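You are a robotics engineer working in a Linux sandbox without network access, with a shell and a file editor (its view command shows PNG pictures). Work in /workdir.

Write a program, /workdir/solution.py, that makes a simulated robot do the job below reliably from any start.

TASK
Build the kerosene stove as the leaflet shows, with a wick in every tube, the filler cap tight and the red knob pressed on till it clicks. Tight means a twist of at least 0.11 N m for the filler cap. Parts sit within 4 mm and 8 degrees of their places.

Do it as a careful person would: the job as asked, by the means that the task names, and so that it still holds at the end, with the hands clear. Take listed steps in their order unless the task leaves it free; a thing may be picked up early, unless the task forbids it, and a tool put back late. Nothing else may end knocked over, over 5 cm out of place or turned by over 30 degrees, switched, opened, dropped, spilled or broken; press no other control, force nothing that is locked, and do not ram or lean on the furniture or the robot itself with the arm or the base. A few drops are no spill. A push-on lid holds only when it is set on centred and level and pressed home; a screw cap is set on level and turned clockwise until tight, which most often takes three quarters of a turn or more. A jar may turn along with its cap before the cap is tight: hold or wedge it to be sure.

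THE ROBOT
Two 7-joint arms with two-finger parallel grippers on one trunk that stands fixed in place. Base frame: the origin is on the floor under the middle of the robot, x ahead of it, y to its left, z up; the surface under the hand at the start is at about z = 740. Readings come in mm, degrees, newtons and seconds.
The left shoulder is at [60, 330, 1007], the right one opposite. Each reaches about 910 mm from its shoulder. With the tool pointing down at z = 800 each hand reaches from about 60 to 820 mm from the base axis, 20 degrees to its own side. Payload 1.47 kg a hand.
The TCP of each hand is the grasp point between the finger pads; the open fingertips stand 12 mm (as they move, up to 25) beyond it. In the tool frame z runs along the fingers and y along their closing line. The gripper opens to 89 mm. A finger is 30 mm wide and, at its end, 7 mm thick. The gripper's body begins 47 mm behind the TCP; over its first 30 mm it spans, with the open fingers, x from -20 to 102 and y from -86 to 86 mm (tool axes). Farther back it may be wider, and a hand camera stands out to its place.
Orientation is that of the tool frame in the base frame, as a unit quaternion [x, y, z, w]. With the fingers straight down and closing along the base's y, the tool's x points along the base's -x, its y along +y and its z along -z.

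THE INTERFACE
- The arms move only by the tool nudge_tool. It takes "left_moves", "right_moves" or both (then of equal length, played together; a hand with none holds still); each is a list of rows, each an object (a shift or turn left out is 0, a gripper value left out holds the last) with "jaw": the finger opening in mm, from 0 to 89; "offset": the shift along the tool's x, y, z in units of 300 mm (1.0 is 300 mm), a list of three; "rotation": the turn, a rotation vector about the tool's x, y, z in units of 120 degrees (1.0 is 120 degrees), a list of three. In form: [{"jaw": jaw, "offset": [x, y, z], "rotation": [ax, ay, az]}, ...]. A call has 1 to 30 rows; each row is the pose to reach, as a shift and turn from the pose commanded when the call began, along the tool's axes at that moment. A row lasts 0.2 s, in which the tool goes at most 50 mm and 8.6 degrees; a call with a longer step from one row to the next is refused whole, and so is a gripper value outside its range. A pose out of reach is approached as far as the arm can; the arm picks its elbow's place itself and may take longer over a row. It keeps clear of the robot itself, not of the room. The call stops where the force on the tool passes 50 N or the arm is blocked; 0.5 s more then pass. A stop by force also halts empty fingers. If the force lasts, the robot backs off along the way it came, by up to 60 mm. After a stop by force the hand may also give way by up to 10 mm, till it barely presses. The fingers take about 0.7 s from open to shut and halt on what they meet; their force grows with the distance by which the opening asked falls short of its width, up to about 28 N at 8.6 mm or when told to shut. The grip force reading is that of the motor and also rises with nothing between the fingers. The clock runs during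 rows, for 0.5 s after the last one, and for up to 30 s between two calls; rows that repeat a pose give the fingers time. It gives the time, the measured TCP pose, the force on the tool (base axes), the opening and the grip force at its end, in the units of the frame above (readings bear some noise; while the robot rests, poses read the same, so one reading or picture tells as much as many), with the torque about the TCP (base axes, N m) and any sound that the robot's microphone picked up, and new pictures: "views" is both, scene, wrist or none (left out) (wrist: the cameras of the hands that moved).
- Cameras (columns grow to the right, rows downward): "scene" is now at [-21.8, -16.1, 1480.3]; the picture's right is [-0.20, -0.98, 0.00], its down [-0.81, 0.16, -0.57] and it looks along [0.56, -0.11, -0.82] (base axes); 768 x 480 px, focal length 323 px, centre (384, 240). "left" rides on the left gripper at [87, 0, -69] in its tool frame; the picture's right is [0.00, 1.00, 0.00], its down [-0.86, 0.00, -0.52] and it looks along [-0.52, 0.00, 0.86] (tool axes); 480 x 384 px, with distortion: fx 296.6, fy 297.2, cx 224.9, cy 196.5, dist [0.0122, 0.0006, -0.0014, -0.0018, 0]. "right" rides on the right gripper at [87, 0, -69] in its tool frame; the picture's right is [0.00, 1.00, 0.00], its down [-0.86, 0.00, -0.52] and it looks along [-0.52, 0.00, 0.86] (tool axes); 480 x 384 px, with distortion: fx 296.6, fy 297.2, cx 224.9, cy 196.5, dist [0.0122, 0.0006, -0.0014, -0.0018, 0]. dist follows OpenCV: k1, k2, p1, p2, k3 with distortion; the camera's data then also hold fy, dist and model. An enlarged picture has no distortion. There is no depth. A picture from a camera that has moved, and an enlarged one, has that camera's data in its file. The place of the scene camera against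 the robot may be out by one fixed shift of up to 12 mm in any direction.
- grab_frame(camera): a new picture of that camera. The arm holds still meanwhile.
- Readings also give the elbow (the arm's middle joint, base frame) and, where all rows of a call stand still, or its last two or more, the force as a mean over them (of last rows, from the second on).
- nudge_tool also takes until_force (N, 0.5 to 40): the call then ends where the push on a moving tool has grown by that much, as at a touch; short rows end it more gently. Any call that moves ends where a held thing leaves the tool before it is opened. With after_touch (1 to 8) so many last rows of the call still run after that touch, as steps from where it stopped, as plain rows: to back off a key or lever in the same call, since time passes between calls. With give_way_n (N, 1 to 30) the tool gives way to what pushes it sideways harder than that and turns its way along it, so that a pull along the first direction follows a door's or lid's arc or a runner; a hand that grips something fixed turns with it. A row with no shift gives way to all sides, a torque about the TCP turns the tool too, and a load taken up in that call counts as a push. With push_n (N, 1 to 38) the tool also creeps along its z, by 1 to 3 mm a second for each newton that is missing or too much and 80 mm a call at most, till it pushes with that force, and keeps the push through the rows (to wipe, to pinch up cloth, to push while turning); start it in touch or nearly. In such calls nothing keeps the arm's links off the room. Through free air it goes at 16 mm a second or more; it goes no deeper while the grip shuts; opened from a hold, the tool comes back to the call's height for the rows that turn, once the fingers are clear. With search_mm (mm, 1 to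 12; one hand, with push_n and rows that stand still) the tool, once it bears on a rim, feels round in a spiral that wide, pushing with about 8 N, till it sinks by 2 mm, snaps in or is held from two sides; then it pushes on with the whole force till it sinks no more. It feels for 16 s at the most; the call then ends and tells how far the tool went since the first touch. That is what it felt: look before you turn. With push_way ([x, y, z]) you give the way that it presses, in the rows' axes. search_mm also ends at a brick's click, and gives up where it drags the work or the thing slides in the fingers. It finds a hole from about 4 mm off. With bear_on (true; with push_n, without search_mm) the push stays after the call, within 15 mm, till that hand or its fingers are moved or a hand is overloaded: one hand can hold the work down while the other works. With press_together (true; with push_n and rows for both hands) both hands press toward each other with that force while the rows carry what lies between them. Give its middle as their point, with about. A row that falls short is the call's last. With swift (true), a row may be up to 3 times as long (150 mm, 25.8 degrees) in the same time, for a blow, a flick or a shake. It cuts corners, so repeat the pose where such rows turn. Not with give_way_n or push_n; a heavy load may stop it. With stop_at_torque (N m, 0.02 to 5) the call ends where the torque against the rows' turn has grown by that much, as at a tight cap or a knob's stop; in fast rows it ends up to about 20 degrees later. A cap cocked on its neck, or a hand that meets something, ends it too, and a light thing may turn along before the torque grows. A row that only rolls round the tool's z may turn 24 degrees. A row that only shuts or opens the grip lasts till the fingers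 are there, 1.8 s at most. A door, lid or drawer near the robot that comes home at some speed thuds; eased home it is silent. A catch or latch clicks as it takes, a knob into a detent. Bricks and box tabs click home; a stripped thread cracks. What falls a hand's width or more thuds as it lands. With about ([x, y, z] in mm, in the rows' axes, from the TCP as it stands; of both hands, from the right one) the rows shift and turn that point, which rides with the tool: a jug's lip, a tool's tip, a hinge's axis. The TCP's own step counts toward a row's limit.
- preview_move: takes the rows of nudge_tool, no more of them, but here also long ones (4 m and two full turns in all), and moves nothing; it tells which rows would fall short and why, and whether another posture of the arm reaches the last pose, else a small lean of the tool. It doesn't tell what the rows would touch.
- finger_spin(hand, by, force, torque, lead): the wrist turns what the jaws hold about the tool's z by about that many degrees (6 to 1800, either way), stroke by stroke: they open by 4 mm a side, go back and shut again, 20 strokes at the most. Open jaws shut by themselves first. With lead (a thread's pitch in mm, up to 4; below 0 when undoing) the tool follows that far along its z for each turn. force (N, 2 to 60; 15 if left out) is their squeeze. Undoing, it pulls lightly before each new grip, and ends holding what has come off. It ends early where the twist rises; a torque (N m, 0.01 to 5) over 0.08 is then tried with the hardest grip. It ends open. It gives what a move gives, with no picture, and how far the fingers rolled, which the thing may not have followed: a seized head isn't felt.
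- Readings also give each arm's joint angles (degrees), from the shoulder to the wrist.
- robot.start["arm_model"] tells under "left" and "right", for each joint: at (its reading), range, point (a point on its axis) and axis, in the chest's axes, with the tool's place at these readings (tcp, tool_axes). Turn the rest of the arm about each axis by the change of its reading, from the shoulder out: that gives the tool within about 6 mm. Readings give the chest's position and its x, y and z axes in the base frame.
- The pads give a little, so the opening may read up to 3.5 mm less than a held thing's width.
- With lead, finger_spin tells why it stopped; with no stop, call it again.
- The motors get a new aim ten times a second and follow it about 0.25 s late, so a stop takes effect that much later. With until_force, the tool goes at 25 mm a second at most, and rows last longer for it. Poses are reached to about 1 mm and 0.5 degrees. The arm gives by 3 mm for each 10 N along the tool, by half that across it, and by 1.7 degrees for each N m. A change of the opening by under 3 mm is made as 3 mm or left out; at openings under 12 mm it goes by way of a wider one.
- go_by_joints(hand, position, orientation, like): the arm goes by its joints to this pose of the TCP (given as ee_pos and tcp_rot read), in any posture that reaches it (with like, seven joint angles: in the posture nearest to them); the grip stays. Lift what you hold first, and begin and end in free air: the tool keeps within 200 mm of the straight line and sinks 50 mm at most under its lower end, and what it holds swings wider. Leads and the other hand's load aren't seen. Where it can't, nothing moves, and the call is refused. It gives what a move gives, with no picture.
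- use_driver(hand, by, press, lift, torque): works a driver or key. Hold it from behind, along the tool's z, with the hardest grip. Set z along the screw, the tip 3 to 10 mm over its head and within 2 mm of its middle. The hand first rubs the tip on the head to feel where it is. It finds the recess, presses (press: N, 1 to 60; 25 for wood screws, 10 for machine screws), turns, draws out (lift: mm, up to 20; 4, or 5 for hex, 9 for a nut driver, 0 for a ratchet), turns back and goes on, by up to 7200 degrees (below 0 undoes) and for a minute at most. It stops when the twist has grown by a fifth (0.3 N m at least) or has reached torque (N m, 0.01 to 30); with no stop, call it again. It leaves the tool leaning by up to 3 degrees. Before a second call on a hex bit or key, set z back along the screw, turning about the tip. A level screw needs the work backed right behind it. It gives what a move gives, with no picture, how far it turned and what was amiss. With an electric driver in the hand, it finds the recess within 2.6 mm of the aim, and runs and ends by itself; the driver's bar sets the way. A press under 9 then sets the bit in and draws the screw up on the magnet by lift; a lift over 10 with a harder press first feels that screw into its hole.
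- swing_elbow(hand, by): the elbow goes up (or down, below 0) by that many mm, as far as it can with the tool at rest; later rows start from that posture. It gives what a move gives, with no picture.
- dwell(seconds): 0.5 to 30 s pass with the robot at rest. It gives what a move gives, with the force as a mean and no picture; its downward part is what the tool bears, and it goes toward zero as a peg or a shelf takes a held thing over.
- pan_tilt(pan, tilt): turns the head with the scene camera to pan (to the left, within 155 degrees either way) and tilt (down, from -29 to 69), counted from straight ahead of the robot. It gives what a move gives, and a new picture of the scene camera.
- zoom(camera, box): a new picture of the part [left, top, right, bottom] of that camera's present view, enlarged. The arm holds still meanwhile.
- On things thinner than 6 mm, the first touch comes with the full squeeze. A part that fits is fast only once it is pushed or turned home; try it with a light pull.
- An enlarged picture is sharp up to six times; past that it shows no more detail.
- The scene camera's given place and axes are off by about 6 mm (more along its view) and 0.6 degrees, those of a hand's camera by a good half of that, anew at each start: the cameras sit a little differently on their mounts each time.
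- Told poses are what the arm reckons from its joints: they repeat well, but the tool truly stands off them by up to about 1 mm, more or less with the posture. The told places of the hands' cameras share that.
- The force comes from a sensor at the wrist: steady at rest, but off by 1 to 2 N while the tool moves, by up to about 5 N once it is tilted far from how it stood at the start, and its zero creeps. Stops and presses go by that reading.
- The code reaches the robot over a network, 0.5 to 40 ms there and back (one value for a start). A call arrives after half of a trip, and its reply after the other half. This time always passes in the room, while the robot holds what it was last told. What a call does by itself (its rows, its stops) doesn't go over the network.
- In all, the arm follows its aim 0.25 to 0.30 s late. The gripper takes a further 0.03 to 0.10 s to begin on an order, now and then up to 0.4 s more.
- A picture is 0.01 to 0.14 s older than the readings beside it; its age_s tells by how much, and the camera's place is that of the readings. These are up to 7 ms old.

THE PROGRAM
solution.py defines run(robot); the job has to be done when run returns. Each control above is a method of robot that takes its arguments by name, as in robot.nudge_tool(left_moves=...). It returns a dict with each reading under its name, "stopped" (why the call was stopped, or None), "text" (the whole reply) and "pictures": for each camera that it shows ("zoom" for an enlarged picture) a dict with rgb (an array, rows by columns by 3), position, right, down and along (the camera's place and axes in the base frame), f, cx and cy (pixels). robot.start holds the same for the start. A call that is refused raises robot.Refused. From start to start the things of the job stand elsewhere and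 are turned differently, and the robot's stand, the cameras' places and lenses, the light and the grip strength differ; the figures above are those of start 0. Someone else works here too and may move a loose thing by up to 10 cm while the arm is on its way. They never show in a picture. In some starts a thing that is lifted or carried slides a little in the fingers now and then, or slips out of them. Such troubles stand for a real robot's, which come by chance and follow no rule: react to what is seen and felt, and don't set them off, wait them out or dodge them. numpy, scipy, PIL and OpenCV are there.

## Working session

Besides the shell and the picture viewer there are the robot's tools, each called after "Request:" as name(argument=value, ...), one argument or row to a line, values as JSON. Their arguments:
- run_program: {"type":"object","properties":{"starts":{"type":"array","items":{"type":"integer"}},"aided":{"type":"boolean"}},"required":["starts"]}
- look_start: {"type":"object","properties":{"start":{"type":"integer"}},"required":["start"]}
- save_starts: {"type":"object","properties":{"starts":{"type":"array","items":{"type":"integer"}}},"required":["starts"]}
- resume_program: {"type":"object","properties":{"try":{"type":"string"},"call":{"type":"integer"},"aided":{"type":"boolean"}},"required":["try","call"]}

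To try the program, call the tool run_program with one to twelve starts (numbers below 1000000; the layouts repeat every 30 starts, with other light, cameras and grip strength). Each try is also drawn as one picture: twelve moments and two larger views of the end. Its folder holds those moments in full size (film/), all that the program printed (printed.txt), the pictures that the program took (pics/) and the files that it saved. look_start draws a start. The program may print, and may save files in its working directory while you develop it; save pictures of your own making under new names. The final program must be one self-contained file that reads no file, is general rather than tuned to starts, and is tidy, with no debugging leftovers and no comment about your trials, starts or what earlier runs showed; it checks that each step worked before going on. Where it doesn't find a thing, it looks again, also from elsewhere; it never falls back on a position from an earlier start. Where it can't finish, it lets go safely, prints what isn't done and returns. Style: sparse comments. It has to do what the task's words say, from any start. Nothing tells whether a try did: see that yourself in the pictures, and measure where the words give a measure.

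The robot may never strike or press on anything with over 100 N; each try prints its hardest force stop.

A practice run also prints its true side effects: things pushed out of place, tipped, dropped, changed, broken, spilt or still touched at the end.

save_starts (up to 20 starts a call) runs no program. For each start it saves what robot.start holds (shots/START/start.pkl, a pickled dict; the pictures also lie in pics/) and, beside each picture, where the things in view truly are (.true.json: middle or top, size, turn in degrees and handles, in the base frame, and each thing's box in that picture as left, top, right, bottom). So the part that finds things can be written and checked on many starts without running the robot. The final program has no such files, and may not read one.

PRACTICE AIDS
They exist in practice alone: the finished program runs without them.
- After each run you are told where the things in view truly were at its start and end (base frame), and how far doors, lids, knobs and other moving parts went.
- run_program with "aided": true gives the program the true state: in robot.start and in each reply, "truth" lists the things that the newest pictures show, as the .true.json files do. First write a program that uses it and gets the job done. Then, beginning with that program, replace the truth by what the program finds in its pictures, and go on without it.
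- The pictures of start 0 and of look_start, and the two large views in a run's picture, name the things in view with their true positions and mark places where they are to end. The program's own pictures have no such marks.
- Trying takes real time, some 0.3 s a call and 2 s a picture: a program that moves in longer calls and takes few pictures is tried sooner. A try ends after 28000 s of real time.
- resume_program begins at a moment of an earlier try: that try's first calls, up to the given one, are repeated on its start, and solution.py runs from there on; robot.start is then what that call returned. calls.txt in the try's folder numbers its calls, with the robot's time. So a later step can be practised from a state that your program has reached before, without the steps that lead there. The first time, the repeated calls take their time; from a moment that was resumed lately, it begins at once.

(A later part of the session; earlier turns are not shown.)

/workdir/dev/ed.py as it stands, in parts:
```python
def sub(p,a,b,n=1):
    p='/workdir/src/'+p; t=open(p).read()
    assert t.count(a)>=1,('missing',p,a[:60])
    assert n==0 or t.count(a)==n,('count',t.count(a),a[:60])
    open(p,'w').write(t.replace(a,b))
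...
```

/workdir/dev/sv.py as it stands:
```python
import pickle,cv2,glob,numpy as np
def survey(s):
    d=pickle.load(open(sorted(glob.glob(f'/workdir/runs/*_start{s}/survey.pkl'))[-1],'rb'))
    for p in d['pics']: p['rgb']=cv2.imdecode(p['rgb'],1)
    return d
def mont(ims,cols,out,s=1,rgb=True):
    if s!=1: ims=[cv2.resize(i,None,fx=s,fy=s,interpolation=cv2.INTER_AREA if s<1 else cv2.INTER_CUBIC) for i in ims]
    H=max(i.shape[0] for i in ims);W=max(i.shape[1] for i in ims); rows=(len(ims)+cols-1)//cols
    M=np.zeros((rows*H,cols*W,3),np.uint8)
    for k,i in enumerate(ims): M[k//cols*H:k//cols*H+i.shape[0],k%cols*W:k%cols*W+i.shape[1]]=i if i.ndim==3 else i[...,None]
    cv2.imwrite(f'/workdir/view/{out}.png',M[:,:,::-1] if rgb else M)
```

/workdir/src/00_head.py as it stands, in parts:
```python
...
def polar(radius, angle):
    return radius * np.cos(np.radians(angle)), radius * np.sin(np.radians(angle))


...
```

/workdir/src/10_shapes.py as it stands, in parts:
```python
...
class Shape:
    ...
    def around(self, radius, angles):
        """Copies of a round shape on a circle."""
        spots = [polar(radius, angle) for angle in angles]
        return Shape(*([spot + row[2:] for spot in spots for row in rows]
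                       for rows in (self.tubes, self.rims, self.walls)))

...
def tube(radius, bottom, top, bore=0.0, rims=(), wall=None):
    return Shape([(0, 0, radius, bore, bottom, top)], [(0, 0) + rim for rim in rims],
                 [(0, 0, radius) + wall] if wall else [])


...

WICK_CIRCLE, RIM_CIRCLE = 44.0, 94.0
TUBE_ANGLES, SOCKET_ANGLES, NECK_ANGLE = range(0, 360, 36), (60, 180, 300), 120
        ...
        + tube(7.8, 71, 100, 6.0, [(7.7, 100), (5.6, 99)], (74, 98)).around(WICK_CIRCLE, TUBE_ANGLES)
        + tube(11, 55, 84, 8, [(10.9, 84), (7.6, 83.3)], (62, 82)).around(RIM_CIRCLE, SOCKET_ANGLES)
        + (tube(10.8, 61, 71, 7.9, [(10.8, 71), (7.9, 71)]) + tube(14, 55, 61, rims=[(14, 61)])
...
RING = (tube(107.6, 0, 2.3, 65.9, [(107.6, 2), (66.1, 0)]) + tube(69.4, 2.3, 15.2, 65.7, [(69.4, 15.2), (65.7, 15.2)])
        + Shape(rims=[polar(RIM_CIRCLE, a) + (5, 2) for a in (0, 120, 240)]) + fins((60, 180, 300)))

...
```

```bash
cd /workdir && cat src/60_build.py | sed -n 1,330p
```

```text
# ---------------------------------------------------------------- planning

ANGLES = np.arange(0, 360, 10)
STEEPEST = 62


def tight_cost(gap, slack, tool):
    """How much a tool pose suffers from little room, little reach and its slant."""
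    if gap < 1 or slack < 3:
        return np.inf
    return 0.6 * max(0, 7 - gap) ** 2 + 0.25 * max(0, 45 - slack) + 0.175 * slant(tool)


def parting(grip):
    """The opening that lets go."""
    return max(12.0, grip.width + 7)


def withdrawn(kind, pose, grip, tool):
    """The tool drawn back from a grasp until the fingers are well clear of the part."""
    axis = pose[:3, 2] * np.sign(-pose[:3, 2] @ tool[:3, 2])
    way = axis if grip.offset or axis[2] > 0.9 else UP
    corners = carry(tool, [[x, 0, fingertip(grip.width)] for x in (-15.5, 15.5)])
    return shift(*way * ((carry(pose, kind.shape.cloud) @ way).max() - (corners @ way).min() + 22)) @ tool


@dataclass
class Plan:
    """Take is the tool in the frame of the part at pose. A stopover is a goal on the table instead of the seat."""
    cost: float
    arm: Arm
    pose: np.ndarray
    grip: Grip
    take: np.ndarray
    opening: float
    put: np.ndarray
    stopover: bool


class Planner:
    """Chooses hands and grasps for one part among the things on the bench."""

    def __init__(self, bench, part):
        self.bench, self.part, self.kind = bench, part, part.kind
        self.obstacles = bench.obstacles(part)
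        self.takings, self.puttings = {}, {}

    def taking(self, arm, pose, grip, take):
        """Cost and opening of a grasp."""
        tool, options = pose @ take, [(np.inf, 0)]
        if slant(tool) > STEEPEST or arm.slack(tool) < 3:
            return options[0]
        above = withdrawn(self.kind, pose, grip, tool)
        slack, floor = min(arm.slack(tool), arm.slack(above)), max(TABLE, self.kind.shape.lowest(pose))
        for spare, cost in (16, 0), (9, 5):
            opening = max(grip.width + spare, 12)
            cost += tight_cost(self.obstacles.gap(arm, tool, opening, floor), slack, tool)
            if (cost < min(options)[0] and hand_distance(take, opening, self.kind.shape.cloud) > 1
                    and self.obstacles.gap(arm, above, opening) > 3):
                options.append((cost, opening))
        return min(options)

    def putting(self, arm, grip, seat, tool, stopover=False):
        """Cost of a tool pose at the seat, and how far above it the part has to be let go."""
        kind, options = self.kind, [(np.inf, 0)]
        hover = shift(z=45 if stopover else kind.hovers[0]) @ tool
        slack = min(arm.slack(tool), arm.slack(hover) + 10) if slant(tool) < STEEPEST else 0
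        if slack < 13:
            return options[0]
        for rise in [0] if stopover else np.linspace(0, kind.guided - 2, 1 + int(kind.guided / 5)):
            gap = self.obstacles.gap(arm, shift(z=rise) @ tool, parting(grip))
            options.append((0.3 * rise + tight_cost(gap, slack, tool), rise))
            if gap > 7:
                break
        cost, rise = min(options)
        if cost < np.inf and kind.radius < 20 and not stopover:
            eye = (hover @ self.bench.cameras[arm.name].mount)[:3, 3]
            foot = carry(seat, [kind.hovers[0] * UP])
            end_on = kind.slender and norm(eye[:2] - foot[0, :2]) < 25
            cost += 12 * any(part.hides(foot, eye)[0] for part in self.bench.fitted) + 8 * end_on
        return cost, rise

    def grasps(self, pose, goal):
        """Grasps, each at all angles about the axis, that are not too steep at either end; the least steep first."""
        kind, grasps = self.kind, []
        either_end = [np.eye(4), kind.flip] if lean(pose) > 45 else [np.eye(4)]
        poses = [pose @ end for end in either_end[:1 + kind.reversible]]
        for pose, end, grip in itertools.product(poses, either_end[:1 + (kind.telltale is not None)], kind.grips):
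            if 45 < lean(pose) < 135:
                end = end @ turn(z=np.angle((pose @ end)[2, :2] @ [1, 1j], deg=True))
            for tilt, side in itertools.product(grip.tilts, (1, -1) if grip.offset else (1,)):
                takes = [end @ turn(z=angle) @ grip.pose(tilt, side) for angle in ANGLES]
                slants = [min(slant(place @ take) for take in takes) for place in (pose, goal)]
                if max(slants) < STEEPEST:
                    grasps.append((grip.cost + 3 * (tilt < 0), 0.175 * sum(slants), pose, grip, takes))
        return sorted(grasps, key=lambda grasp: grasp[0] + grasp[1])

    def plans(self, start, goal, stopover=False, wanted=2):
        """Ways to take the part from one pose to another, the best first."""
        plans = []
        for (base, least, pose, grip, takes), arm in itertools.product(self.grasps(start, goal), self.bench.arms):
            base += 0.02 * max(0, 150 - arm.side * pose[1, 3])
            if sum(plan.cost < base + least for plan in plans) >= wanted:
                continue
            key = arm, grip, (pose @ takes[0]).tobytes()
            if key not in self.takings:
                self.takings[key] = np.transpose([self.taking(arm, pose, grip, take) for take in takes])
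            starts, openings = self.takings[key]
            if starts.min() == np.inf:
                continue
            key = arm, grip, (goal @ takes[0]).round(3).tobytes()
            if key not in self.puttings:
                self.puttings[key] = np.array([self.putting(arm, grip, goal, goal @ take, stopover)[0] for take in takes])
            ends = self.puttings[key]
            here, there = (np.array([arm.winding(place @ take) for take in takes]) for place in (pose, goal))
            costs = (base + (starts + 0.01 * np.abs(here - arm.winding(arm.aim)))[:, None] + ends
                     + 0.03 * np.abs(here[:, None] - there))
            if self.kind.period:
                costs[(ANGLES[:, None] - ANGLES) % self.kind.period > 0] = np.inf
            i, j = np.unravel_index(costs.argmin(), costs.shape)
            if costs[i, j] < np.inf:
                plans.append(Plan(costs[i, j], arm, pose, grip, takes[i], openings[i], goal @ takes[j], stopover))
        return sorted(plans, key=lambda plan: plan.cost)

    def stopovers(self, seat):
        """Ways to set the part down so that it can go on to the seat, or be stood up, or at least has more room."""
        kind, pose, others = self.kind, self.part.pose, []
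        rests = [kind.rest()] + [kind.rest(90, angle) for angle in range(0, 360, 45) if kind.may_lie and lean(pose) > 45]
        for spot in self.bench.clearings(self.part):
            plans = []
            for rest in rests + [kind.rest(180)] * (kind.tumbles and lean(pose) > 130):
                there = shift(*spot) @ rest
                for plan in self.plans(pose, there, True, 1)[:1]:
                    others.append((plan, spot, there))
                    plans += [replace(plan, cost=plan.cost + onward.cost) for onward in self.plans(there, seat, False, 1)[:1]]
            yield from sorted(plans, key=lambda plan: plan.cost)
        others.sort(key=lambda other: other[0].cost)
        for plan, spot, there in others:
            upright = shift(*spot) @ rests[0]
            if lean(there) > 45 and self.plans(upright, seat, False, 1) and self.plans(there, upright, True, 1):
                yield plan
        yield from (plan for plan, spot, _ in others if norm(spot[:2] - self.part.middle[:2]) > 60)

    def choose(self, seat, shun):
        """The best plan that the arm can follow; after failures the first few come last."""
        plans = self.plans(self.part.pose, seat, False, 2 + shun)[:8]
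        for plan in itertools.chain(plans[shun:], plans[:shun], self.stopovers(seat)):
            log(f'plan {self.kind.name} cost {plan.cost:.1f} {plan.arm.name} slant {slant(plan.pose @ plan.take):.0f} {slant(plan.put):.0f} wind {plan.arm.winding(plan.pose @ plan.take):.0f} {plan.arm.winding(plan.put):.0f} open {plan.opening:.0f} level {plan.grip.level} stopover {plan.stopover} cpu {time.process_time():.0f}')  #DEV
            self.bench.ready(plan.arm)
            tool = plan.pose @ plan.take
            hover = shift(z=45 if plan.stopover else self.kind.hovers[0]) @ plan.put
            way = self.bench.way(plan.arm, withdrawn(self.kind, plan.pose, plan.grip, tool), plan.opening)
            if way and plan.arm.can_follow(*way, tool, hover, plan.put):
                return plan
        return None

    def pushers(self, angle):
        """Poses of the shut fingers behind the part, to push it toward that angle; the best first."""
        part, cloud, way, tools = self.part, self.part.cloud, np.r_[polar(1, angle), 0], []
        rear = shift(*(part.middle - way * ((part.middle - cloud) @ way).max())[:2], part.shape.lowest(part.pose))
        leans = [(0, 0)] + [polar(amount, toward) for amount in (15, 30) for toward in range(0, 360, 90)]
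        for (x, y), side, edge, behind, height in itertools.product(leans, (90, -90), (0, 13, -13), (20, 10), (4, 7, 11)):
            tool = (rear @ shift(*height * UP - behind * way) @ turn(z=angle + side) @ turn(x=x) @ tool_down(0, y)
                    @ shift(edge, 0, -fingertip(0)))
            if hand_distance(tool, 0, cloud) > 2:
                tools += [(0.4 * abs(edge) + height + 0.2 * slant(tool), arm, tool) for arm in self.bench.arms]
        return sorted(tools, key=lambda row: row[0])

    def room(self, pose):
        """How free the part would lie, and how deep it would reach into something."""
        things, boards = self.obstacles.rooms(self.kind, pose)
        room = min(things[3], max(things[0] - 15, things[-1]), 75) + 1.5 * min(boards[3:].min(), 18)
        return room, max(0, -things.min(), -boards.min() - 5.5)

    def shoves(self):
        """For each direction the push that frees the part most: cost, arm, first pose and shift; the best first."""
        part, shoves = self.part, []
        floor, farthest = part.shape.lowest(part.pose), max(20, self.bench.outside(part.middle) + 5)
        now, overlap = self.room(part.pose)
        for angle in np.angle(part.pose[:2, 2] @ [1, 1j], deg=True) + np.arange(0, 360, 90 if lean(part.pose) > 45 else 45):
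            pushers, options = self.pushers(angle), []
            for length in range(0, 190, 20):
                step, pushed = shift(*polar(length, angle)), shift(*polar(max(length - 10, 0), angle))
                room, clash = self.room(pushed @ part.pose)
                if clash > overlap + 2 or self.bench.outside(carry(pushed, part.middle)) > farthest:
                    break
                pushers = [(cost, arm, tool) for cost, arm, tool in pushers
                           if min(arm.slack(step @ tool), arm.slack(shift(z=70) @ step @ tool)) > 10
                           and self.obstacles.gap(arm, step @ tool, 0, floor) > 2.5]
                if room > now + 8:
                    options += [(cost + 0.1 * length - room, arm, tool, step) for cost, arm, tool in pushers]
            shoves += sorted(options, key=lambda option: option[0])[:1]
        return sorted(shoves, key=lambda shove: shove[0])


# ---------------------------------------------------------------- assembling

STEPS = ('red knob', 'filler cap', 'wick', 'inner sleeve', 'flame spreader', 'outer sleeve', 'heat shield', 'leg',
         'pot ring')
CAP_GRIP = Grip(30, 0, 11)
CAP_ON, CAP_TIGHT = 67, 61.5
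PECKS = ([(0, 0)] + [polar(1.3, angle) for angle in (0, 180, 60, 240, 120, 300)]
         + [polar(2.4, angle + half) for angle in (0, 30, 150, 60, 120, 90) for half in (0, 180)])
LEAD = 4.0
TWIST = 0.18


def held_fit(kind, arm, views, others):
    """A held part may have slid down in the fingers. It turns in them if it hangs by a wall or has met something."""
    axes, spin = shift(*carry(arm.pose, 17 * UP)) @ turn(z=heading(arm.pose)), 2 * bool(kind.period)
    taken, last = arm.pose @ arm.taken, arm.pose @ arm.hold
    close, wide = (([3, 2, 2.5, 2.5, 2, spin], [5, 3, 5, 5, 6, 2 * spin]) if arm.grip.offset
                   else ([2.2, 1.5, 1.0, 0.5, 0.8, 0], [3, 1.5, 4, 1, 6, 0]))
    loose = bool(arm.grip.offset or arm.felt or isinstance(arm.grip, FlankGrip))
    starts = [(shift(z=-slid) @ taken, close) for slid in range(0, 21, 5)] + [(last, close), (last, wide)] * loose
    fits = [Fit(kind.shape, start, axes, doubt, views, others).search().refine() for start, doubt in starts]

    def worth(fit):
        change = inverse(axes) @ fit.pose @ inverse(taken) @ axes
        odd = 0.007 * (np.r_[change[:3, 3], turn_of(change)] / np.maximum(wide if loose else close, 0.5)) ** 2
        if change[2, 3] < 0:
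            odd[2] = min(odd[2], 0.13 if kind.slender else 0.06)
        unfelt = min(0.02 * abs(arm.pose[2, 3] - fit.pose[2, 3] - arm.felt), 0.2) if arm.felt else 0
        return fit.quality() - odd.sum() - unfelt

    log('  slides', [(round(f.quality(), 2), round(float(worth(f)), 2)) for f in fits])  #DEV
    return max(fits, key=worth)


class Builder:
    def __init__(self, robot):
        self.robot = robot
        self.bench = Bench(robot)
        self.part = None
        self.failures = self.searches = self.shoved = self.stuck = 0
        self.clicked = False

    # -- the order of things

    def build(self):
        for arm in self.bench.arms:
            arm.move(arm.within_reach(shift(z=max(0, 1130 - arm.aim[2, 3])) @ arm.aim))
            arm.untwist()
        self.persist(self.bench.get_bearings)
        for kind in (KINDS[name] for name in STEPS):
            while self.free_seats(kind):
                self.persist(functools.partial(self.mount, kind), kind)

    def persist(self, step, kind=None):
        """Does a step; after a mishap it gets clear, looks again and has another go."""
        self.part, self.searches, self.shoved, self.stuck = None, 0, 0, 0
        for self.failures in range(9):
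            log(f'==== {kind and kind.name} go {self.failures} t {self.robot_time():.0f} cpu {time.process_time():.0f}')  #DEV
            try:
                if self.failures:
                    self.recover(kind)
                return step()
            except (Trouble, self.robot.Refused) as trouble:
                log('TROUBLE', trouble)  #DEV
                print(f'Trying again: {trouble}.')
        raise Hopeless('it failed again and again')

    def get_clear(self, keep_load):
        for arm in self.bench.arms:
            if arm.aim[2, 3] < 1040:
                arm.feel(arm.within_reach(shift(z=55) @ arm.aim), 8, 12)
            if arm.load and not keep_load:
                self.put_aside(arm)
            if not arm.load and arm.width < 20:
                arm.jaws(30)

    def recover(self, kind):
        """Gets the hands clear and finds out where the part in work has got to."""
        bench, part = self.bench, self.part
        self.get_clear(keep_load=self.failures % 2)
        if kind is None:
            return
        bench.find_tank(bench.look_over_table())
        if any(arm.load for arm in bench.arms):
            return
        seat, spot = self.free_seats(kind)[0], part and part.middle
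        point = carry(bench.tank.pose @ seat, kind.height / 2 * UP)
        at_seat = part is not None and norm(spot[:2] - point[:2]) < 40
        if part in bench.loose and (at_seat or self.failures > 1):
            bench.loose.remove(part)
        if at_seat and self.seen_seated(part, seat, bench.look_round(point, 65 + 0.7 * kind.radius)):
            bench.loose.append(part)
        else:
            bench.survey([kind], spot)
            self.searches += bench.missing(kind) == len(self.free_seats(kind))
            if self.searches > 1:
                raise Hopeless(f'the {kind.name} is nowhere to be seen')

    def finish(self):
        """Lets go, clears the hands away and says what is left to do."""
        for step in (lambda: self.get_clear(False), *(functools.partial(self.bench.park, arm) for arm in self.bench.arms)):
            with contextlib.suppress(Trouble, self.robot.Refused):
                step()
        fitted = [part.kind.name for part in self.bench.fitted]
        left = [f'{KINDS[name].count - fitted.count(name)} x {name}' for name in STEPS if fitted.count(name) < KINDS[name].count]
        print('Not done: ' + ', '.join(left) + '.' if left else 'The stove is built.')

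    def seats(self, kind):
        """Where the parts of a kind belong, in the tank's frame."""
        def fitted(name):
            return [part.seat for part in self.bench.fitted if part.kind.name == name]

        if kind.name == 'flame spreader':
            return [shift(*carry(fitted('inner sleeve')[0], 85 * UP)[:2], 148)]
        if kind.name == 'pot ring':
            tips = np.array([carry(seat, 130 * UP)[:2] for seat in fitted('leg')])
            middle = tips.mean(0)
            return [shift(*middle, 180) @ turn(z=np.angle((((tips - middle) @ [1, 1j]) ** 3).sum(), deg=True) / 3)]
        radius, angles, z = {
            'red knob': (RIM_CIRCLE, [0], 65), 'filler cap': (RIM_CIRCLE, [NECK_ANGLE], CAP_ON),
            'wick': (WICK_CIRCLE, TUBE_ANGLES, 71), 'inner sleeve': (0, [0], 71), 'outer sleeve': (0, [0], 63),
            'heat shield': (0, [0], 55), 'leg': (RIM_CIRCLE, SOCKET_ANGLES, 55)}[kind.name]
        return [shift(*polar(radius, angle), z) for angle in angles]

    def free_seats(self, kind):
        """The farthest first."""
        taken = [part.seat for part in self.bench.fitted if part.kind is kind]
        free = [seat for seat in self.seats(kind) if all(norm(seat[:2, 3] - other[:2, 3]) > 10 for other in taken)]
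        return sorted(free, key=lambda seat: -(self.bench.tank.pose @ seat)[0, 3])

    def mount(self, kind):
        """Fits one more part of a kind."""
        bench = self.bench
```

```bash
cd /workdir && cat src/60_build.py | sed -n 330,650p
```

```text
        bench = self.bench
        placed = [part for part, seat in itertools.product(bench.loose, self.free_seats(kind))
                  if part.kind is kind and self.sits(part.pose, seat) and (self.clicked or kind.name != 'red knob')]
        self.part = part = placed[0] if placed else self.place(kind, self.free_seats(kind)[0])
        if kind.name == 'filler cap':
            self.tighten(part)
        part.seat = inverse(bench.tank.pose) @ part.pose
        bench.loose.remove(part)
        bench.fitted.append(part)

    def place(self, kind, seat):
        held = [arm for arm in self.bench.arms if arm.load]
        arm = held[0] if held else self.fetch(kind, self.bench.tank.pose @ seat)
        seat = self.deliver(arm, seat)
        if kind.name == 'red knob':
            self.press_home(arm)
        part = self.let_go(arm)
        self.check_seated(arm, part, seat)
        return part

    # -- picking up and setting aside

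    def fetch(self, kind, seat):
        """Picks a part up so that it can go on its seat; gives the arm that holds it."""
        for _ in range(7):
            parts = [part for part in self.bench.loose if part.kind is kind]
            if not parts:
                raise Trouble(f'no {kind.name} is to be seen')
            for self.part in sorted(parts, key=lambda part: (part.in_holder, norm(part.pose[:2, 3] - seat[:2, 3]))):
                planner = Planner(self.bench, self.part)
                plan = planner.choose(seat, self.failures // 2)
                if plan:
                    break
            if self.part.stray and (not plan or self.failures > 2 + self.shoved) and self.shove(planner):
                continue
            if not plan:
                raise Trouble(f'no hand can bring the {kind.name} to its place')
            arm, part = plan.arm, self.part
            part.pose = plan.pose
            self.bench.travel(arm, withdrawn(kind, part.pose, plan.grip, part.pose @ plan.take), plan.opening)
            self.bench.refit(part, arm)
            if planner.taking(arm, part.pose, plan.grip, plan.take)[0] < np.inf:
                self.pick_up(part, plan)
                if not plan.stopover:
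                    return arm
                self.set_down(arm, plan.put)
        raise Trouble(f'there is no room to take the {kind.name}')

    def shove(self, planner):
        """Pushes a part out of a tight place and looks where it has got to; tells whether there was a way."""
        bench, part, shoves = self.bench, planner.part, planner.shoves()
        if not shoves:
            return False
        _, arm, tool, step = shoves[self.stuck % len(shoves)]
        log('shove', part.kind.name, part.middle, arm.name, 'slant %.0f' % slant(tool), 'way', step[:2, 3], len(shoves))  #DEV
        bench.ready(arm)
        bench.travel(arm, shift(z=70) @ tool, 0)
        any(arm.feel(shift(z=height) @ tool, speed) for height, speed in ((5, 5), (-2.5, 1.5)))
        start = arm.pose
        if start[2, 3] < tool[2, 3] + 4:
            arm.feel(shift(z=0.3) @ step @ arm.aim, 4)
        moved = (arm.pose - start)[:3, 3]
        arm.move(shift(*70 * UP - 0.1 * moved) @ arm.aim, speed=10)
        self.shoved, self.stuck = self.shoved + 1, self.stuck + 1 if norm(moved) < 20 else 0
        bench.loose.remove(part)
        bench.survey([part.kind], part.middle + moved)
        return True

    def pick_up(self, part, plan):
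        arm, grip, kind, tool = plan.arm, plan.grip, part.kind, part.pose @ plan.take
        above = withdrawn(kind, part.pose, grip, tool)
        shallow = kind.shape is RING or isinstance(grip, FlankGrip) and kind.slender
        arm.move(above, rest=0)
        if arm.feel(shift(z=-3 * shallow) @ tool, 5):
            if norm(arm.pose[:3, 3] - tool[:3, 3]) > 3.5:
                arm.move(above, speed=15)
                raise Trouble(f'the fingers met something on the way to the {kind.name}')
            arm.play([shift(z=0.5) @ arm.aim] * 2)
        if abs(arm.jaws(0) - grip.width) > 2.7:
            arm.jaws(plan.opening)
            arm.move(above, speed=15)
            raise Trouble(f'the fingers missed the {kind.name}')
        self.bench.loose.remove(part)
        arm.load, arm.grip, arm.felt = part, grip, None
        arm.hold = arm.taken = inverse(arm.aim) @ part.pose
        lift = part.pose[:3, 2] * (kind.holder.cloud[:, 2].max() + 22) if part.in_holder else 45 * UP
        part.in_holder = False
        arm.move(shift(*lift) @ arm.aim, speed=15, rest=0)

    def set_down(self, arm, tool):
        """Sets the held part on the table, with the tool about at that pose."""
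        self.bench.travel(arm, shift(z=45) @ tool)
        if not arm.feel(shift(z=5) @ tool, 5) and not arm.feel(shift(z=-25) @ tool, 2):
            raise Trouble(f'the {arm.load.kind.name} finds no ground')
        part = self.let_go(arm)
        part.pose, part.stray, part.examined = part.flat(), True, False

    def put_aside(self, arm):
        part = arm.load
        part.pose = arm.aim @ arm.hold
        planner, rest = Planner(self.bench, part), shift(*-part.middle[:2]) @ part.flat()
        for spot in self.bench.clearings(part):
            poses = [shift(*spot - part.shape.lowest(rest) * UP) @ turn(z=angle) @ rest for angle in ANGLES]
            costs = [planner.putting(arm, arm.grip, pose, pose @ inverse(arm.hold), True)[0] for pose in poses]
            tool = poses[np.argmin(costs)] @ inverse(arm.hold)
            if min(costs) < np.inf and (arm.twisted or self.bench.way(arm, shift(z=45) @ tool)):
                return self.set_down(arm, tool)
        raise Trouble(f'there is no place to put the {part.kind.name} aside')

    def let_go(self, arm):
        part, grip = arm.load, arm.grip
        part.pose = arm.pose @ arm.hold
        arm.load = None
        self.bench.loose.append(part)
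        arm.jaws(parting(grip))
        arm.move(withdrawn(part.kind, part.pose, grip, arm.aim), speed=15)
        return part

    # -- fitting

    def measure_load(self, arm, seat):
        """Finds how the part lies in the fingers, in the same pictures as the tank."""
        part, pose = arm.load, arm.pose @ arm.hold
        point = (carry(pose, part.kind.height * UP) + seat[:3, 3]) / 2
        views = self.bench.sight(arm, point, max(65 + 0.7 * part.kind.radius, 15 + point[2] - seat[2, 3]))
        fit = held_fit(part.kind, arm, views, self.bench.around(point, part))
        note_fit('held', fit, pose)  #DEV
        if fit.quality() < 0.3:
            raise Trouble(f'the {part.kind.name} is not as it was taken')
        arm.hold = inverse(arm.pose) @ fit.pose

    def line_up(self, arm, seat, hover):
        """Brings the held part over its seat, which is given in the tank's frame.
        Where the pictures keep disagreeing, a part held by its middle counts as it was taken."""
        tank = self.bench.tank
        for _ in range(4):
            self.measure_load(arm, tank.pose @ seat)
            goal = shift(z=hover) @ tank.pose @ seat @ inverse(arm.hold)
            miss = inverse(arm.pose @ arm.hold) @ goal @ arm.hold
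            arm.move(goal, speed=10)
            if norm(miss[:3, 3]) < 3 and norm(turn_of(miss)) < 4:
                return
        if arm.grip.offset:
            raise Trouble(f'the {arm.load.kind.name} does not line up')
        arm.hold = arm.taken
        arm.move(shift(z=hover + 15) @ tank.pose @ seat @ inverse(arm.hold), speed=10)

    def best_spin(self, arm, seat):
        """The seat turned so that the hand has most room, and how far above it the part has to be let go."""
        planner, options = Planner(self.bench, arm.load), []
        for spin in range(0, 360, planner.kind.period or 5):
            pose = self.bench.tank.pose @ seat @ turn(z=spin)
            tool = pose @ inverse(arm.hold)
            cost, rise = planner.putting(arm, arm.grip, pose, tool)
            options.append((cost + 0.03 * abs(arm.winding(tool) - arm.winding(arm.aim)), rise, spin))
        cost, rise, spin = min(options)
        log(f'spin cost {cost:.1f} rise {rise} spin {spin}')  #DEV
        if cost == np.inf:
            raise Trouble(f'the {planner.kind.name} cannot be set down as it is held')
        return seat @ turn(z=spin), rise

    def deliver(self, arm, seat):
        """Sets the held part on its seat; gives that seat as the part is turned."""
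        bench, kind = self.bench, arm.load.kind

        def tool(height):
            return shift(z=height) @ bench.tank.pose @ seat @ inverse(arm.hold)

        for _ in range(3):
            hold = arm.hold
            seat, rise = self.best_spin(arm, seat)
            bench.travel(arm, tool(kind.hovers[0]))
            self.line_up(arm, seat, kind.hovers[0])
            slid = inverse(hold) @ arm.hold
            if norm(slid[:3, 3]) < 5 and norm(turn_of(slid)) < 5:
                break
        for attempt in range(3):
            for hover in kind.hovers[1:]:
                if arm.feel(tool(hover), 5):
                    break
                self.line_up(arm, seat, hover)
            else:
                if self.lower(arm, tool(0), rise, PECKS[:(1, 7, 19, 19)[attempt + (kind.radius < 30)]]):
                    return seat
            arm.move(shift(z=tool(kind.hovers[0])[2, 3] - arm.aim[2, 3]) @ arm.aim, speed=10)
            self.line_up(arm, seat, kind.hovers[0])
        raise Trouble(f'the {kind.name} does not go onto its seat')

    def lower(self, arm, tool, rise, pecks):
        """Lowers the held part into its guide, a little aside each time that it meets the rim; tells whether it is in."""
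        kind = arm.load.kind
        stages = (kind.entry + 4, 5), (max(kind.entry - 4, rise), 1.2), (rise - 1.0 * (not rise), 3)
        for i, peck in enumerate(pecks):
            aside = shift(*carry(turn(z=heading(tool)), [*peck, 0])) @ tool
            if i:
                arm.move(shift(z=tool[2, 3] + stages[0][0] - arm.aim[2, 3]) @ arm.aim, speed=5, rest=0)
            any(arm.feel(shift(z=height) @ aside, speed) for height, speed in stages)
            height = arm.pose[2, 3] - tool[2, 3]
            log(f'lowered to {height:.1f} peck {i} off', (arm.pose - aside)[:2, 3])  #DEV
            slid, inside = (arm.pose @ (arm.taken - arm.hold))[2, 3], max(kind.guided, kind.entry - 7)
            if height <= min(inside, max(rise + 3, inside - slid)):
                return True
            arm.felt = tool[2, 3] - (tool @ arm.hold)[2, 3] + height - kind.entry
            if abs(height - kind.entry) > 4:
                break
        return False

    def sits(self, pose, seat):
        miss = inverse(self.bench.tank.pose @ seat) @ pose
        return norm(miss[:2, 3]) < 4 and -9 < miss[2, 3] < 4 and lean(miss) < 6

    def seen_seated(self, part, seat, views):
        """Tells whether the views show a part on a seat, and notes how it sits."""
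        pose, spin = self.bench.tank.pose @ seat, 1.5 * bool(part.kind.period)
        near, far = (Fit(part.shape, pose, pose, doubt, views, self.bench.around(pose[:3, 3], part)).search().refine()
                     for doubt in ([1.2, 1.2, 1, 0.7, 0.7, spin], [1.5, 1.5, 6, 2, 2, spin]))
        fit, least = (far, 0.45) if far.quality() > near.quality() + 0.05 else (near, 0.3)
        log(f'  near {near.quality():.2f} far {far.quality():.2f}')  #DEV
        note_fit('seated', fit, pose)  #DEV
        part.pose = fit.pose
        return fit.quality() > least and self.sits(fit.pose, seat)

    def check_seated(self, arm, part, seat):
        """Looks whether a part sits as it should, in doubt from all sides."""
        bench, radius = self.bench, 65 + 0.7 * part.kind.radius
        part.pose = bench.tank.pose @ seat
        if not self.seen_seated(part, seat, bench.sight(arm, part.middle, radius)):
            if not self.seen_seated(part, seat, bench.look_round(part.middle, radius)):
                raise Trouble(f'the {part.kind.name} does not sit in its place')

    def press_home(self, arm):
        start, zero = arm.aim, min(arm.read('ft_force')[2], 4)
        for depth in np.arange(2, 15, 2.0):
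            arm.play([shift(z=-depth) @ start] * 2)
            self.clicked = any(sound in arm.reply['text'] for sound in ('snap', 'click'))
            if self.clicked or arm.read('ft_force')[2] - zero > 32:
                break
        arm.play([shift(z=0.5) @ arm.pose] * 2)
        if not self.clicked:
            raise Trouble('the red knob does not click')

    # -- the filler cap

    def screw_stroke(self, neck):
        """The arm, the first tool pose and the length of the best stroke at the cap."""
        obstacles, best = self.bench.obstacles(self.part), (0, None, None, 0)
        for tilt, arm in itertools.product(CAP_GRIP.tilts, self.bench.arms):
            tools = [neck @ turn(z=-angle) @ CAP_GRIP.pose(tilt) for angle in ANGLES]
            free = [min(arm.slack(tool), arm.slack(shift(z=45) @ tool)) > 8
                    and obstacles.gap(arm, shift(z=-3) @ tool, CAP_GRIP.width + 10) > 2.5 for tool in tools] * 2
            for i, tool in enumerate(tools):
                steps = min((free[i:] + [False]).index(False) - 1, 15)
                worth = (10 * steps * (1 - abs(tilt) / 120) - 0.05 * norm(arm.aim[:3, 3] - neck[:3, 3])
                         - 0.02 * abs(arm.winding(tool) - 180 - 5 * steps) + 100)
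                if steps > 1 and worth > best[0]:
                    best = worth, arm, tool, 10 * steps
        if not best[1]:
            raise Trouble('no hand can turn the filler cap')
        return best[1:]

    def stroke(self, arm, start, length, axis):
        """Turns the cap clockwise by that much at most; tells whether it bears the twist."""
        def at(angle, sink):
            return shift(*axis[:2], -sink) @ turn(z=-angle) @ shift(*-axis[:2]) @ start

        def twist():
            return (arm.read('ft_torque') + np.cross((arm.pose[:3, 3] - axis) / 1000, arm.read('ft_force')))[2]

        zero, angle = twist(), 0
        if abs(arm.jaws(0) - CAP_GRIP.width) > 2.7:
            raise Trouble('the fingers missed the filler cap')
        while angle < length - 2:
            angles = np.linspace(angle, length, int((length - angle) / 7.5) + 2)[1:]
            stop = arm.play([at(a, 1.2 + LEAD * a / 360) for a in angles], stop_at_torque=0.09)
            if not stop:
                break
            angle = max(angle, (heading(start) - heading(arm.pose) + 20) % 360 - 20)
            sink = start[2, 3] - arm.pose[2, 3]
            for _ in range(8):
                angle += 1.5
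                arm.play([at(angle, sink)] * 3)
                log(f'   twist {twist() - zero:.3f}')  #DEV
                if twist() - zero > TWIST:
                    return True
        return False

    def tighten(self, cap):
        bench, seat = self.bench, self.seats(cap.kind)[0]
        arm, start, length = self.screw_stroke(bench.tank.pose @ seat)
        log('stroke', arm.name, slant(start), arm.winding(start), length)  #DEV
        bench.ready(arm)
        bench.travel(arm, shift(z=45) @ start, 40)
        start = inverse(bench.tank.pose) @ start
        bench.sight(arm, cap.middle, 80)
        start, axis = bench.tank.pose @ start, (bench.tank.pose @ seat)[:3, 3]
        arm.move(shift(z=45) @ start)
        if arm.feel(start, 5):
            raise Trouble('the fingers met something on the way to the filler cap')
        for _ in range(int(1500 / length) + 1):
            try:
                if self.stroke(arm, start, length, axis):
                    break
            finally:
                arm.jaws(40)
            arm.move(start)
        else:
            raise Trouble('the filler cap does not get tight')
        arm.move(shift(z=45) @ arm.aim, speed=15)
        self.check_seated(arm, cap, shift(z=CAP_TIGHT - CAP_ON) @ seat)

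    def robot_time(self):  #DEV
        return max(a.reply['time'] for a in self.bench.arms)  #DEV


def run(robot):
    builder = Builder(robot)
    try:
        builder.build()
    except (Hopeless, Trouble, robot.Refused) as trouble:
        print(f'Stopping: {trouble}.')
    builder.finish()
```

```bash
cd /workdir && cat dev/t54.py dev/t55.py dev/t56.py dev/off.py dev/ed.py; ls runs | tail -12
```

```text
exec(open('/workdir/dev/off.py').read())
r=next(fits('031_start178',lambda r:r['n']==146))
tank=[o for o in r['others'] if o.shape is TANK][0]; sh=[o for o in r['others'] if o.shape is SHIELD][0]
print(tank.pose[:3,3],heading(tank.pose),sh.pose[:3,3])
ims=[]
for v in r['views']:
    im=cv2.resize(((v.rgb/255)**.7*255).astype(np.uint8),None,fx=2*384/v.rgb.shape[0],fy=2*384/v.rgb.shape[0],interpolation=cv2.INTER_CUBIC); z=2*384/v.rgb.shape[0]
    for t,c in ((tank,(255,0,255)),(sh,(255,255,0)),(Thing(LEG,r['pose']),(0,255,255))):
        o=Outline(v,t.shape,t.pose,t.pose,[x for x in r['others'] if x is not t],5,np.zeros(2))
        for q in o.pixels: cv2.circle(im,tuple(np.round((q+.5)*z-.5).astype(int).tolist()),1,c,-1)
    ims.append(im)
cv2.imwrite('/workdir/view/a.png',ims[0][...,::-1])
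exec(open('/workdir/dev/off.py').read())
def log(*a): pass
SOCK=tube(11,55,84,8,[(10.9,84),(7.6,83.3)],(62,82))
rows={0:[],1:[],2:[]}; geo=[]
for run in sys.argv[1:]:
    recs=list(fits(run,lambda r:r['tag'] in('seated',) and r['shape'] in('WICK','KNOB','CAP','INNER')))[::2]
    views=[v for r in recs for v in r['views']]
    tank=[o for o in recs[0]['others'] if o.shape is TANK][0]
    # bring all views into one tank frame
    for r in recs:
        t=[o for o in r['others'] if o.shape is TANK][0]
        for v in r['views']: v.told=tank.pose@inverse(t.pose)@v.told
    others=[o for o in recs[-1]['others'] if o.shape is WICK]
    core=Shape(TANK.tubes,[r for r in TANK.rims if abs(np.hypot(*r[:2])-94)>2],[w for w in TANK.walls if abs(np.hypot(*w[:2])-94)>2])
    f=Fit(core,tank.pose,tank.pose,[0]*6,views,others)
    for v in views: v.play=0.003
    f.refine()
    for k,a in enumerate(SOCKET_ANGLES):
        pose=tank.pose@turn(z=a)@shift(94)
        g=Fit(SOCK,pose,pose,[1.5,1.5,1,0,0,0],views,others+[Thing(tube(68,0,63,rims=[(68,63)])+tube(53,63,71),tank.pose)]); g.slips=dict(f.slips)
        for v in views: v.play=1e-5
        g.slips={v:np.zeros(2) for v in views}
        g.search(5).refine()
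        rows[k].append(np.r_[g.change[:3],g.quality()])
    print(run,[np.round(rows[k][-1],2) for k in range(3)],flush=True)
print([np.median(rows[k],0).round(2) for k in range(3)])
exec(open('/workdir/dev/off.py').read())
def log(*a): pass
data=[]
for run in sys.argv[1:]:
    recs=list(fits(run,lambda r:r['tag'] in('seated',) and r['shape'] in('WICK','KNOB','CAP','INNER')))[::3]
    for r in recs:
        t=[o for o in r['others'] if o.shape is TANK][0]
        for v in r['views']:
            if v.scale(t.pose[:3,3])>1.2: data.append((v,t,[o for o in r['others'] if o is not t]))
print(len(data))
def scan(name,make,xs,ys):
    S=np.zeros((len(xs),len(ys))); N=S.copy()
    for v,t,others in data:
        for i,x in enumerate(xs):
            for j,y in enumerate(ys):
                sh=Shape(TANK.tubes[:4]+tube(10.5,55,83,8.3).around(95,SOCKET_ANGLES).tubes)+make(x,y).around(95,SOCKET_ANGLES)
                o=Outline(v,sh,t.pose,t.pose,others,4,np.zeros(2))
                if o.count>5:
                    off,w=o.offsets(1.5); S[i,j]+=(w*np.exp(-(off/0.7)**2)).sum(); N[i,j]+=o.count
    print(name,ys); 
    for x,row in zip(xs,S/N): print(x,(100*row).round().astype(int))
scan('rim',lambda r,z:Shape(rims=[(0,0,r,z)]),[6.6,6.9,7.2,7.5,7.8,8.5,9,9.5],[81,82,82.5,83,83.5,85])
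S={}
for run in sys.argv[1:]:
    for r in fits(run,lambda r:r['tag'] in('refit',) and r['shape']=='RING'):
        for v in r['views']:
            for R in (93,94,94.5,95,95.5,96):
                for h in (4.5,5,5.5):
                    o=Outline(v,Shape(RING.tubes[1:],[polar(R,a)+(h,2) for a in (0,120,240)]),r['pose'],r['pose'],[],2,np.zeros(2))
                    if o.count>5:
                        off,w=o.offsets(1.5); S.setdefault((R,h),[]).extend(w*np.exp(-(off/0.7)**2))
print({k:round(100*np.mean(v)) for k,v in S.items()})
import sys,glob,time,json,os; sys.path.insert(0,'/workdir/dev')
from sv import *
OFFLINE=True
for f in sorted(glob.glob('/workdir/src/[0-9]*.py')): exec(compile(open(f).read(),f,'exec'))
class FakeArm:
    pose=np.eye(4)
def rundir(s): return sorted(glob.glob(f'/workdir/runs/{s}*' if '_' in str(s) else f'/workdir/runs/*_start{s}'))[-1]
def picture(f):
    p=json.load(open(f[:-4]+'.json')); p['rgb']=cv2.imread(f)[...,::-1].copy(); return p
def cameras(d):
    return {n:Camera(n,picture(f'{d}/pics/000_{n}.png'),FakeArm() if n!='scene' else None) for n in ('left','right','scene')}
def draw(fit,v,z=2,pad=20,size=None):
    o=Outline(v,fit.shape,fit.pose,fit.axes,fit.others,3,fit.slips.get(v,np.zeros(2)))
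    if not o.count: return np.zeros((10,10,3),np.uint8)
    lo=np.maximum(o.pixels.min(0)-pad,0).astype(int); hi=np.minimum(o.pixels.max(0)+pad,v.size).astype(int)
    if size: z=size/max(hi-lo)
    im=cv2.resize(((v.rgb[lo[1]:hi[1],lo[0]:hi[0]]/255)**.75*255).astype(np.uint8),None,fx=z,fy=z,interpolation=cv2.INTER_CUBIC)
    for q in o.pixels: cv2.circle(im,tuple(np.round((q-lo+.5)*z-.5).astype(int).tolist()),1 if z>2.5 else 0,(255,0,255),-1)
    return im
def dumps(d):
    out=[]
    with open(f'{d}/dump.pkl','rb') as f:
        while True:
            try: out.append(pickle.load(f))
            except EOFError: return out
def things_of(rows):
    shapes={'leaflet':LEAFLET_BULK}
    out=[Part(KINDS[n],p) if n in KINDS else Thing(shapes.get(n,WICK_HOLDER),p) for n,p,s in rows]
    for t,r in zip(out,rows): t.seat=r[2]; t.name=r[0]
    return out
def notes(s,tag='bench'):
    """list of (bench, views) as noted in a run"""
    d=rundir(s); D=dumps(d); files=sorted(glob.glob(f'{d}/pics/*_zoom.png'),key=lambda f:int(os.path.basename(f).split('_')[0])); meta={m[0]:m for t,m in D if t=='view'}
    files=files[len(files)-len(meta):]
    for t,n in D:
        if t!=tag: continue
        cams=cameras(d)
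        for k,c in cams.items(): c.error,c.white=n['cameras'][k]
        b=Bench.__new__(Bench); b.cameras=cams; b.arms=[]; b.boards=n['boards']; b.tank=Part(STOVE,n['tank'])
        b.loose,b.fitted,b.fixtures=(things_of(n[g]) for g in ('loose','fitted','fixtures'))
        vs=[]
        for i in n['views']:
            v=View(picture(files[i-1]),cams[meta[i][1]],*meta[i][2:4]); v.number=i; vs.append(v)
        yield b,vs
def crop(v,point,r,size=150):
    c=v.project(point); h=int(r*v.scale(point))
    return cv2.resize(cv2.getRectSubPix(((v.rgb/255)**.75*255).astype(np.uint8),(2*h,2*h),tuple(map(float,c))),(size,size),interpolation=cv2.INTER_AREA if 2*h>size else cv2.INTER_CUBIC)
def label(im,t):
    im=np.ascontiguousarray(im); cv2.putText(im,str(t),(2,11),0,.4,(255,255,0),1); return im
def _views(d,D):
    files=sorted(glob.glob(f'{d}/pics/*_zoom.png'),key=lambda f:int(os.path.basename(f).split('_')[0])); meta={m[0]:m for t,m in D if t=='view'}
    files=files[len(files)-len(meta):]
    cams=cameras(d)
    n=next(n for t,n in D if t=='bench')
    for k,c in cams.items(): c.white=n['cameras'][k][1]
    def view(i,pose,play):
        v=View(picture(files[i-1]),cams[meta[i][1]],*meta[i][2:4]); v.number=i; v.told=pose; v.play=play; return v
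    return view
def thing(n,p): return (Leaflet if n=='LEAFLET_BULK' else Thing)(globals()[n],p)
def fits(s,want=lambda r:True,tag='fit'):
    """records of fits in a run, with views and others rebuilt"""
    d=rundir(s); D=dumps(d); view=_views(d,D)
    for t,r in D:
        if t==tag and want(r):
            r=dict(r,run=d.split('start')[1]); r['views']=[view(*v) for v in r['views']]; r['others']=[thing(*o) for o in r['others'] if o[0]]
            yield r
def asfit(r,pose=None):
    return Fit(globals()[r['shape']],r['pose'] if pose is None else pose,r['axes'],r['doubt'],r['views'],r['others'])
def sub(p,a,b,n=1):
    p='/workdir/src/'+p; t=open(p).read()
    assert t.count(a)>=1,('missing',p,a[:60])
    assert n==0 or t.count(a)==n,('count',t.count(a),a[:60])
    open(p,'w').write(t.replace(a,b))
def between(p,a,b,new):
    p='/workdir/src/'+p; t=open(p).read()
    i=t.index(a); j=t.index(b,i+1) if b else len(t)
    open(p,'w').write(t[:i]+new+t[j:])
030_start167
030_start168
031_start161
031_start165
031_start166
031_start169
031_start175
031_start176
031_start177
031_start178
031_start179
031_start180
```

```bash
cd /workdir && python3 - <<'E'
import sys; sys.path.insert(0,'dev')
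from ed import *
sub('10_shapes.py',"WICK_CIRCLE, RIM_CIRCLE = 44.0, 94.0","WICK_CIRCLE, RIM_CIRCLE, LEG_CIRCLE = 44.0, 94.0, 95.0")
sub('10_shapes.py',"tube(11, 55, 84, 8, [(10.9, 84), (7.6, 83.3)], (62, 82)).around(RIM_CIRCLE, SOCKET_ANGLES)","tube(10.9, 55, 85, 8, [(11, 85), (7.15, 83)], (62, 83)).around(LEG_CIRCLE, SOCKET_ANGLES)")
sub('10_shapes.py',"polar(RIM_CIRCLE, a) + (5, 2)","polar(LEG_CIRCLE, a) + (5, 2)")
sub('60_build.py',"'leg': (RIM_CIRCLE, SOCKET_ANGLES, 55)","'leg': (LEG_CIRCLE, SOCKET_ANGLES, 55)")
E
cat src/30_things.py | sed -n 1,200p
```

```text
# ---------------------------------------------------------------- the parts

# Paints: ranges of redness, yellowness and lightness.
GREEN = (-3, -0.18), (-1, 1), (-3, 1)
RED = (0.55, 4), (-1, 0.5), (-1.2, 2)
BRASS = (0.02, 0.5), (0.48, 4), (-1.1, 2)
BROWN = (0.34, 0.8), (0.1, 1.2), (-2.2, -0.3)
WOOD = (0.16, 0.42), (0.12, 0.5), (-0.9, 1)
PALE = (-0.05, 0.19), (-0.15, 0.15), (-0.7, 1)
GREY = (-0.08, 0.18), (-0.2, 0.17), (-1.4, -0.25)
DARK = (-0.14, 0.4), (-0.5, 0.5), (-4, -0.42)
NEUTRAL = (-0.1, 0.19), (-0.2, 0.17), (-1.6, 1)
BARE = (-0.08, 0.08), (-0.12, 0.12), (-0.8, 0.4)

STEEP = 46, -46, 53, -53, 60, -60, 75, -75, 90, -90


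@dataclass(frozen=True)
class Grip:
    """The fingers close on the axis, or on a wall at the offset, and reach from top down to level."""
    width: float
    level: float
    top: float
    offset: float = 0.0
    cost: float = 0.0
    tilts = 0, 12, -12, 22, -22, 31, -31, 39, -39, 46, -46

    def pose(self, tilt, side=1):
        """The tool in the part's frame, with the pads centred on the gripped stretch."""
        bite, slope = self.top - self.level, np.tan(np.radians(abs(tilt))) + 1e-9
        across = max(min(31 * np.cos(np.radians(tilt)), bite / slope) - bite * slope, 0) / 2
        way = 1 if tilt >= 0 else -1
        return (shift(way * across, side * self.offset, self.level) @ tool_down(0, tilt)
                @ shift(way * 15.5, 0, -fingertip(self.width)))


@dataclass(frozen=True)
class FlankGrip:
    """For a lying part: the leading corner of the pads stands at level and only so far beyond the axis."""
    width: float
    level: float
    beyond: float
    cost: float = 20.0
    tilts: tuple = (31, -31, 39, -39) + STEEP
    offset = 0.0

    def pose(self, tilt, side=1):
        way = np.sign(tilt)
        return (shift(-way * self.beyond, 0, self.level) @ tool_down(0, tilt)
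                @ shift(-way * 15.5, 0, -fingertip(self.width)))


class EndGrip(FlankGrip):
    """For a rod that lies against something: a corner of each pad covers one of its ends."""

    def pose(self, tilt, side=1):
        corner = shift(tilt * (15.5 - self.beyond), 0, self.beyond - fingertip(self.width))
        return shift(z=self.level) @ turn(x=90) @ tool_down(0) @ corner


@dataclass(eq=False)
class Kind:
    """A sort of part. Its marks (paint, weight, radius, heights) are rings of colour around its axis.
    Above its seat it is lined up at the hovers, meets its guide at entry and may be let go below guided.
    The telltale shows at one end only; a reversible part has two like ends."""
    name: str
    shape: Shape
    paint: tuple
    marks: tuple
    grips: tuple = ()
    hovers: tuple = ()
    entry: float = 0.0
    guided: float = 0.0
    count: int = 1
    holder: Shape = None
    telltale: Shape = None
    reversible: bool = False
    tipping: float = 0.0
    period: int = 0

    def radius(self):
        return max(np.hypot(x, y) + r for x, y, r, *_ in self.shape.tubes)

    def height(self):
        return max(row[5] for row in self.shape.tubes)

    @property
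    def span(self):
        return max(self.radius, self.height / 2)

    @property
    def flip(self):
        return shift(z=self.height) @ turn(y=180)

    @property
    def may_lie(self):
        return self.reversible or self.telltale is not None

    @property
    def slender(self):
        return bool(self.radius < 10)

    @property
    def tumbles(self):
        """So small that it may be found any way up."""
        return bool(self.span < 20)

    def rest(self, tip=0, angle=0):
        """The pose on a floor at the origin, tipped over toward that angle."""
        pose = turn(z=angle) @ turn(y=tip) @ shift(z=-self.height / 2)
        return shift(z=-self.shape.lowest(pose)) @ pose


STOVE = Kind('tank', TANK, GREEN, ((GREEN, 1, 88, (50,)), (GREEN, -0.5, 45, (66,)), (GREEN, -0.3, 130, (45,))),
             period=360)
KINDS = {kind.name: kind for kind in (
    Kind('heat shield', SHIELD, GREEN, ((GREEN, 1, 70, (40, 70, 100)), (GREEN, -0.5, 95, (70,))),
         (Grip(3.7, 101, 115, 72.3),), (138, 45), 8, 4, reversible=True, tipping=4),
    Kind('pot ring', RING, DARK, ((DARK, 1, 85, (7,)), (DARK, -0.6, 42, (7,)), (DARK, -0.4, 122, (7,))),
         (Grip(4.6, 4.5, 15, 67.5),), (55, 28), 13, 4, tipping=1, period=120),
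    Kind('outer sleeve', OUTER, DARK, ((DARK, 1, 54, (25, 55, 85)), (DARK, -0.8, 80, (30, 80))),
         (Grip(4.5, 82, 100, 56.7),), (130, 72), 8, 4, reversible=True, tipping=5),
    Kind('inner sleeve', INNER, DARK, ((DARK, 1, 26, (20, 45, 75)), (DARK, -0.8, 50, (20, 70))),
         (Grip(63, 60, 85), Grip(7, 68, 85, 29, 25), FlankGrip(63, 72, 10)), (70,), 8, 4, reversible=True, tipping=9),
    Kind('flame spreader', SPREADER, GREY, ((GREY, 1, 24, (14,)), (GREY, -0.8, 47, (12,))),
         (Grip(17.7, 14, 26),), (23,), 8, 4, tipping=5),
    Kind('leg', LEG, NEUTRAL, ((BROWN, 0.5, 9, (15, 28)), (GREY, 0.5, 0, (65, 90, 115))),
         (Grip(14, 103, 125), FlankGrip(14, 85, 4.5), FlankGrip(14, 112, 4.5, 28)), (45,), 30, 16,
         count=3, holder=LEG_HOLDER, telltale=LEG_PIN),
    Kind('wick', WICK, NEUTRAL, ((BROWN, 0.6, 9, (10, 18)), (PALE, 0.4, 0, (40, 52))),
         (Grip(10, 36, 53), FlankGrip(10, 45, 2.5), FlankGrip(10, 35, 2.5, 25), EndGrip(52, 26, 2.5, 40, (1, -1)),
          FlankGrip(10, 14, 2.5, 30, STEEP[4:]), FlankGrip(10, 7, 2.5, 45, STEEP[4:])),
         (45,), 30, 21, count=10, holder=WICK_HOLDER, reversible=True),
    Kind('red knob', KNOB, RED, ((RED, 1, 6, (12,)), (RED, -0.5, 24, (12,))),
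         (Grip(27, 4, 21), Grip(27, 11, 21, cost=10), FlankGrip(27, 18, 10), FlankGrip(27, 25, 10, 25, STEEP),
          FlankGrip(27, 25, 6, 35, STEEP[4:])),
         (26,), 11, 4, telltale=KNOB_HOLE, tipping=14),
    Kind('filler cap', CAP, BRASS, ((BRASS, 1, 8, (9,)), (BRASS, -0.8, 26, (9,))),
         (Grip(30, 3, 16), Grip(30, 8, 16, cost=15), FlankGrip(30, 18, 12),
          FlankGrip(30, 22, 7, 35, STEEP[4:])),
         (19,), 4, 2.5, telltale=CAP_HOLE, tipping=14))}


@dataclass(eq=False)
class Thing:
    shape: Shape
    pose: np.ndarray

    @property
    def cloud(self):
        return carry(self.pose, self.shape.cloud)

    def hides(self, points, eye):
        back = inverse(self.pose)
        return self.shape.hides(carry(back, points), carry(back, eye))

    def distance(self, points):
        return self.shape.distance(carry(inverse(self.pose), points))


class Leaflet(Thing):
    def distance(self, points):
        x, y, z = carry(inverse(self.pose), points).T
        return np.max([0.5 * z - 0.87 * x - 6, np.abs(y) - 212, x - 300], 0)


class Part(Thing):
    """A stray part does not stand as it was laid out. A fitted one has a seat in the tank's frame."""

    def __init__(self, kind, pose, in_holder=False, stray=False):
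        super().__init__(kind.shape, pose)
        self.kind, self.in_holder, self.stray = kind, in_holder, stray
        self.examined, self.seat = False, None

    @property
    def axes(self):
        return self.pose @ shift(z=self.kind.height / 2)

    @property
    def middle(self):
        return self.axes[:3, 3]

    @property
    def tipping(self):
        """How far its lean is in doubt."""
        return 0.5 if self.in_holder else max(self.kind.tipping, 3 if self.examined else 9 * self.stray)

    def clashes(self, things):
        """Tells whether it takes up the room of one of the things."""
        kind, cloud = self.kind, self.cloud
        hull = Thing(tube(kind.radius, 0, kind.height), self.pose)
        things = [thing for thing in things if norm(thing.pose[:2, 3] - self.middle[:2]) < 300]
        peers = [thing for thing in things if isinstance(thing, Part) and abs(thing.kind.radius - kind.radius) < 6]
        return (any(np.mean(thing.distance(cloud) < -1) > 0.15 for thing in things)
                or any(hull.distance([peer.middle])[0] < 3 for peer in peers))

    def flat(self):
```

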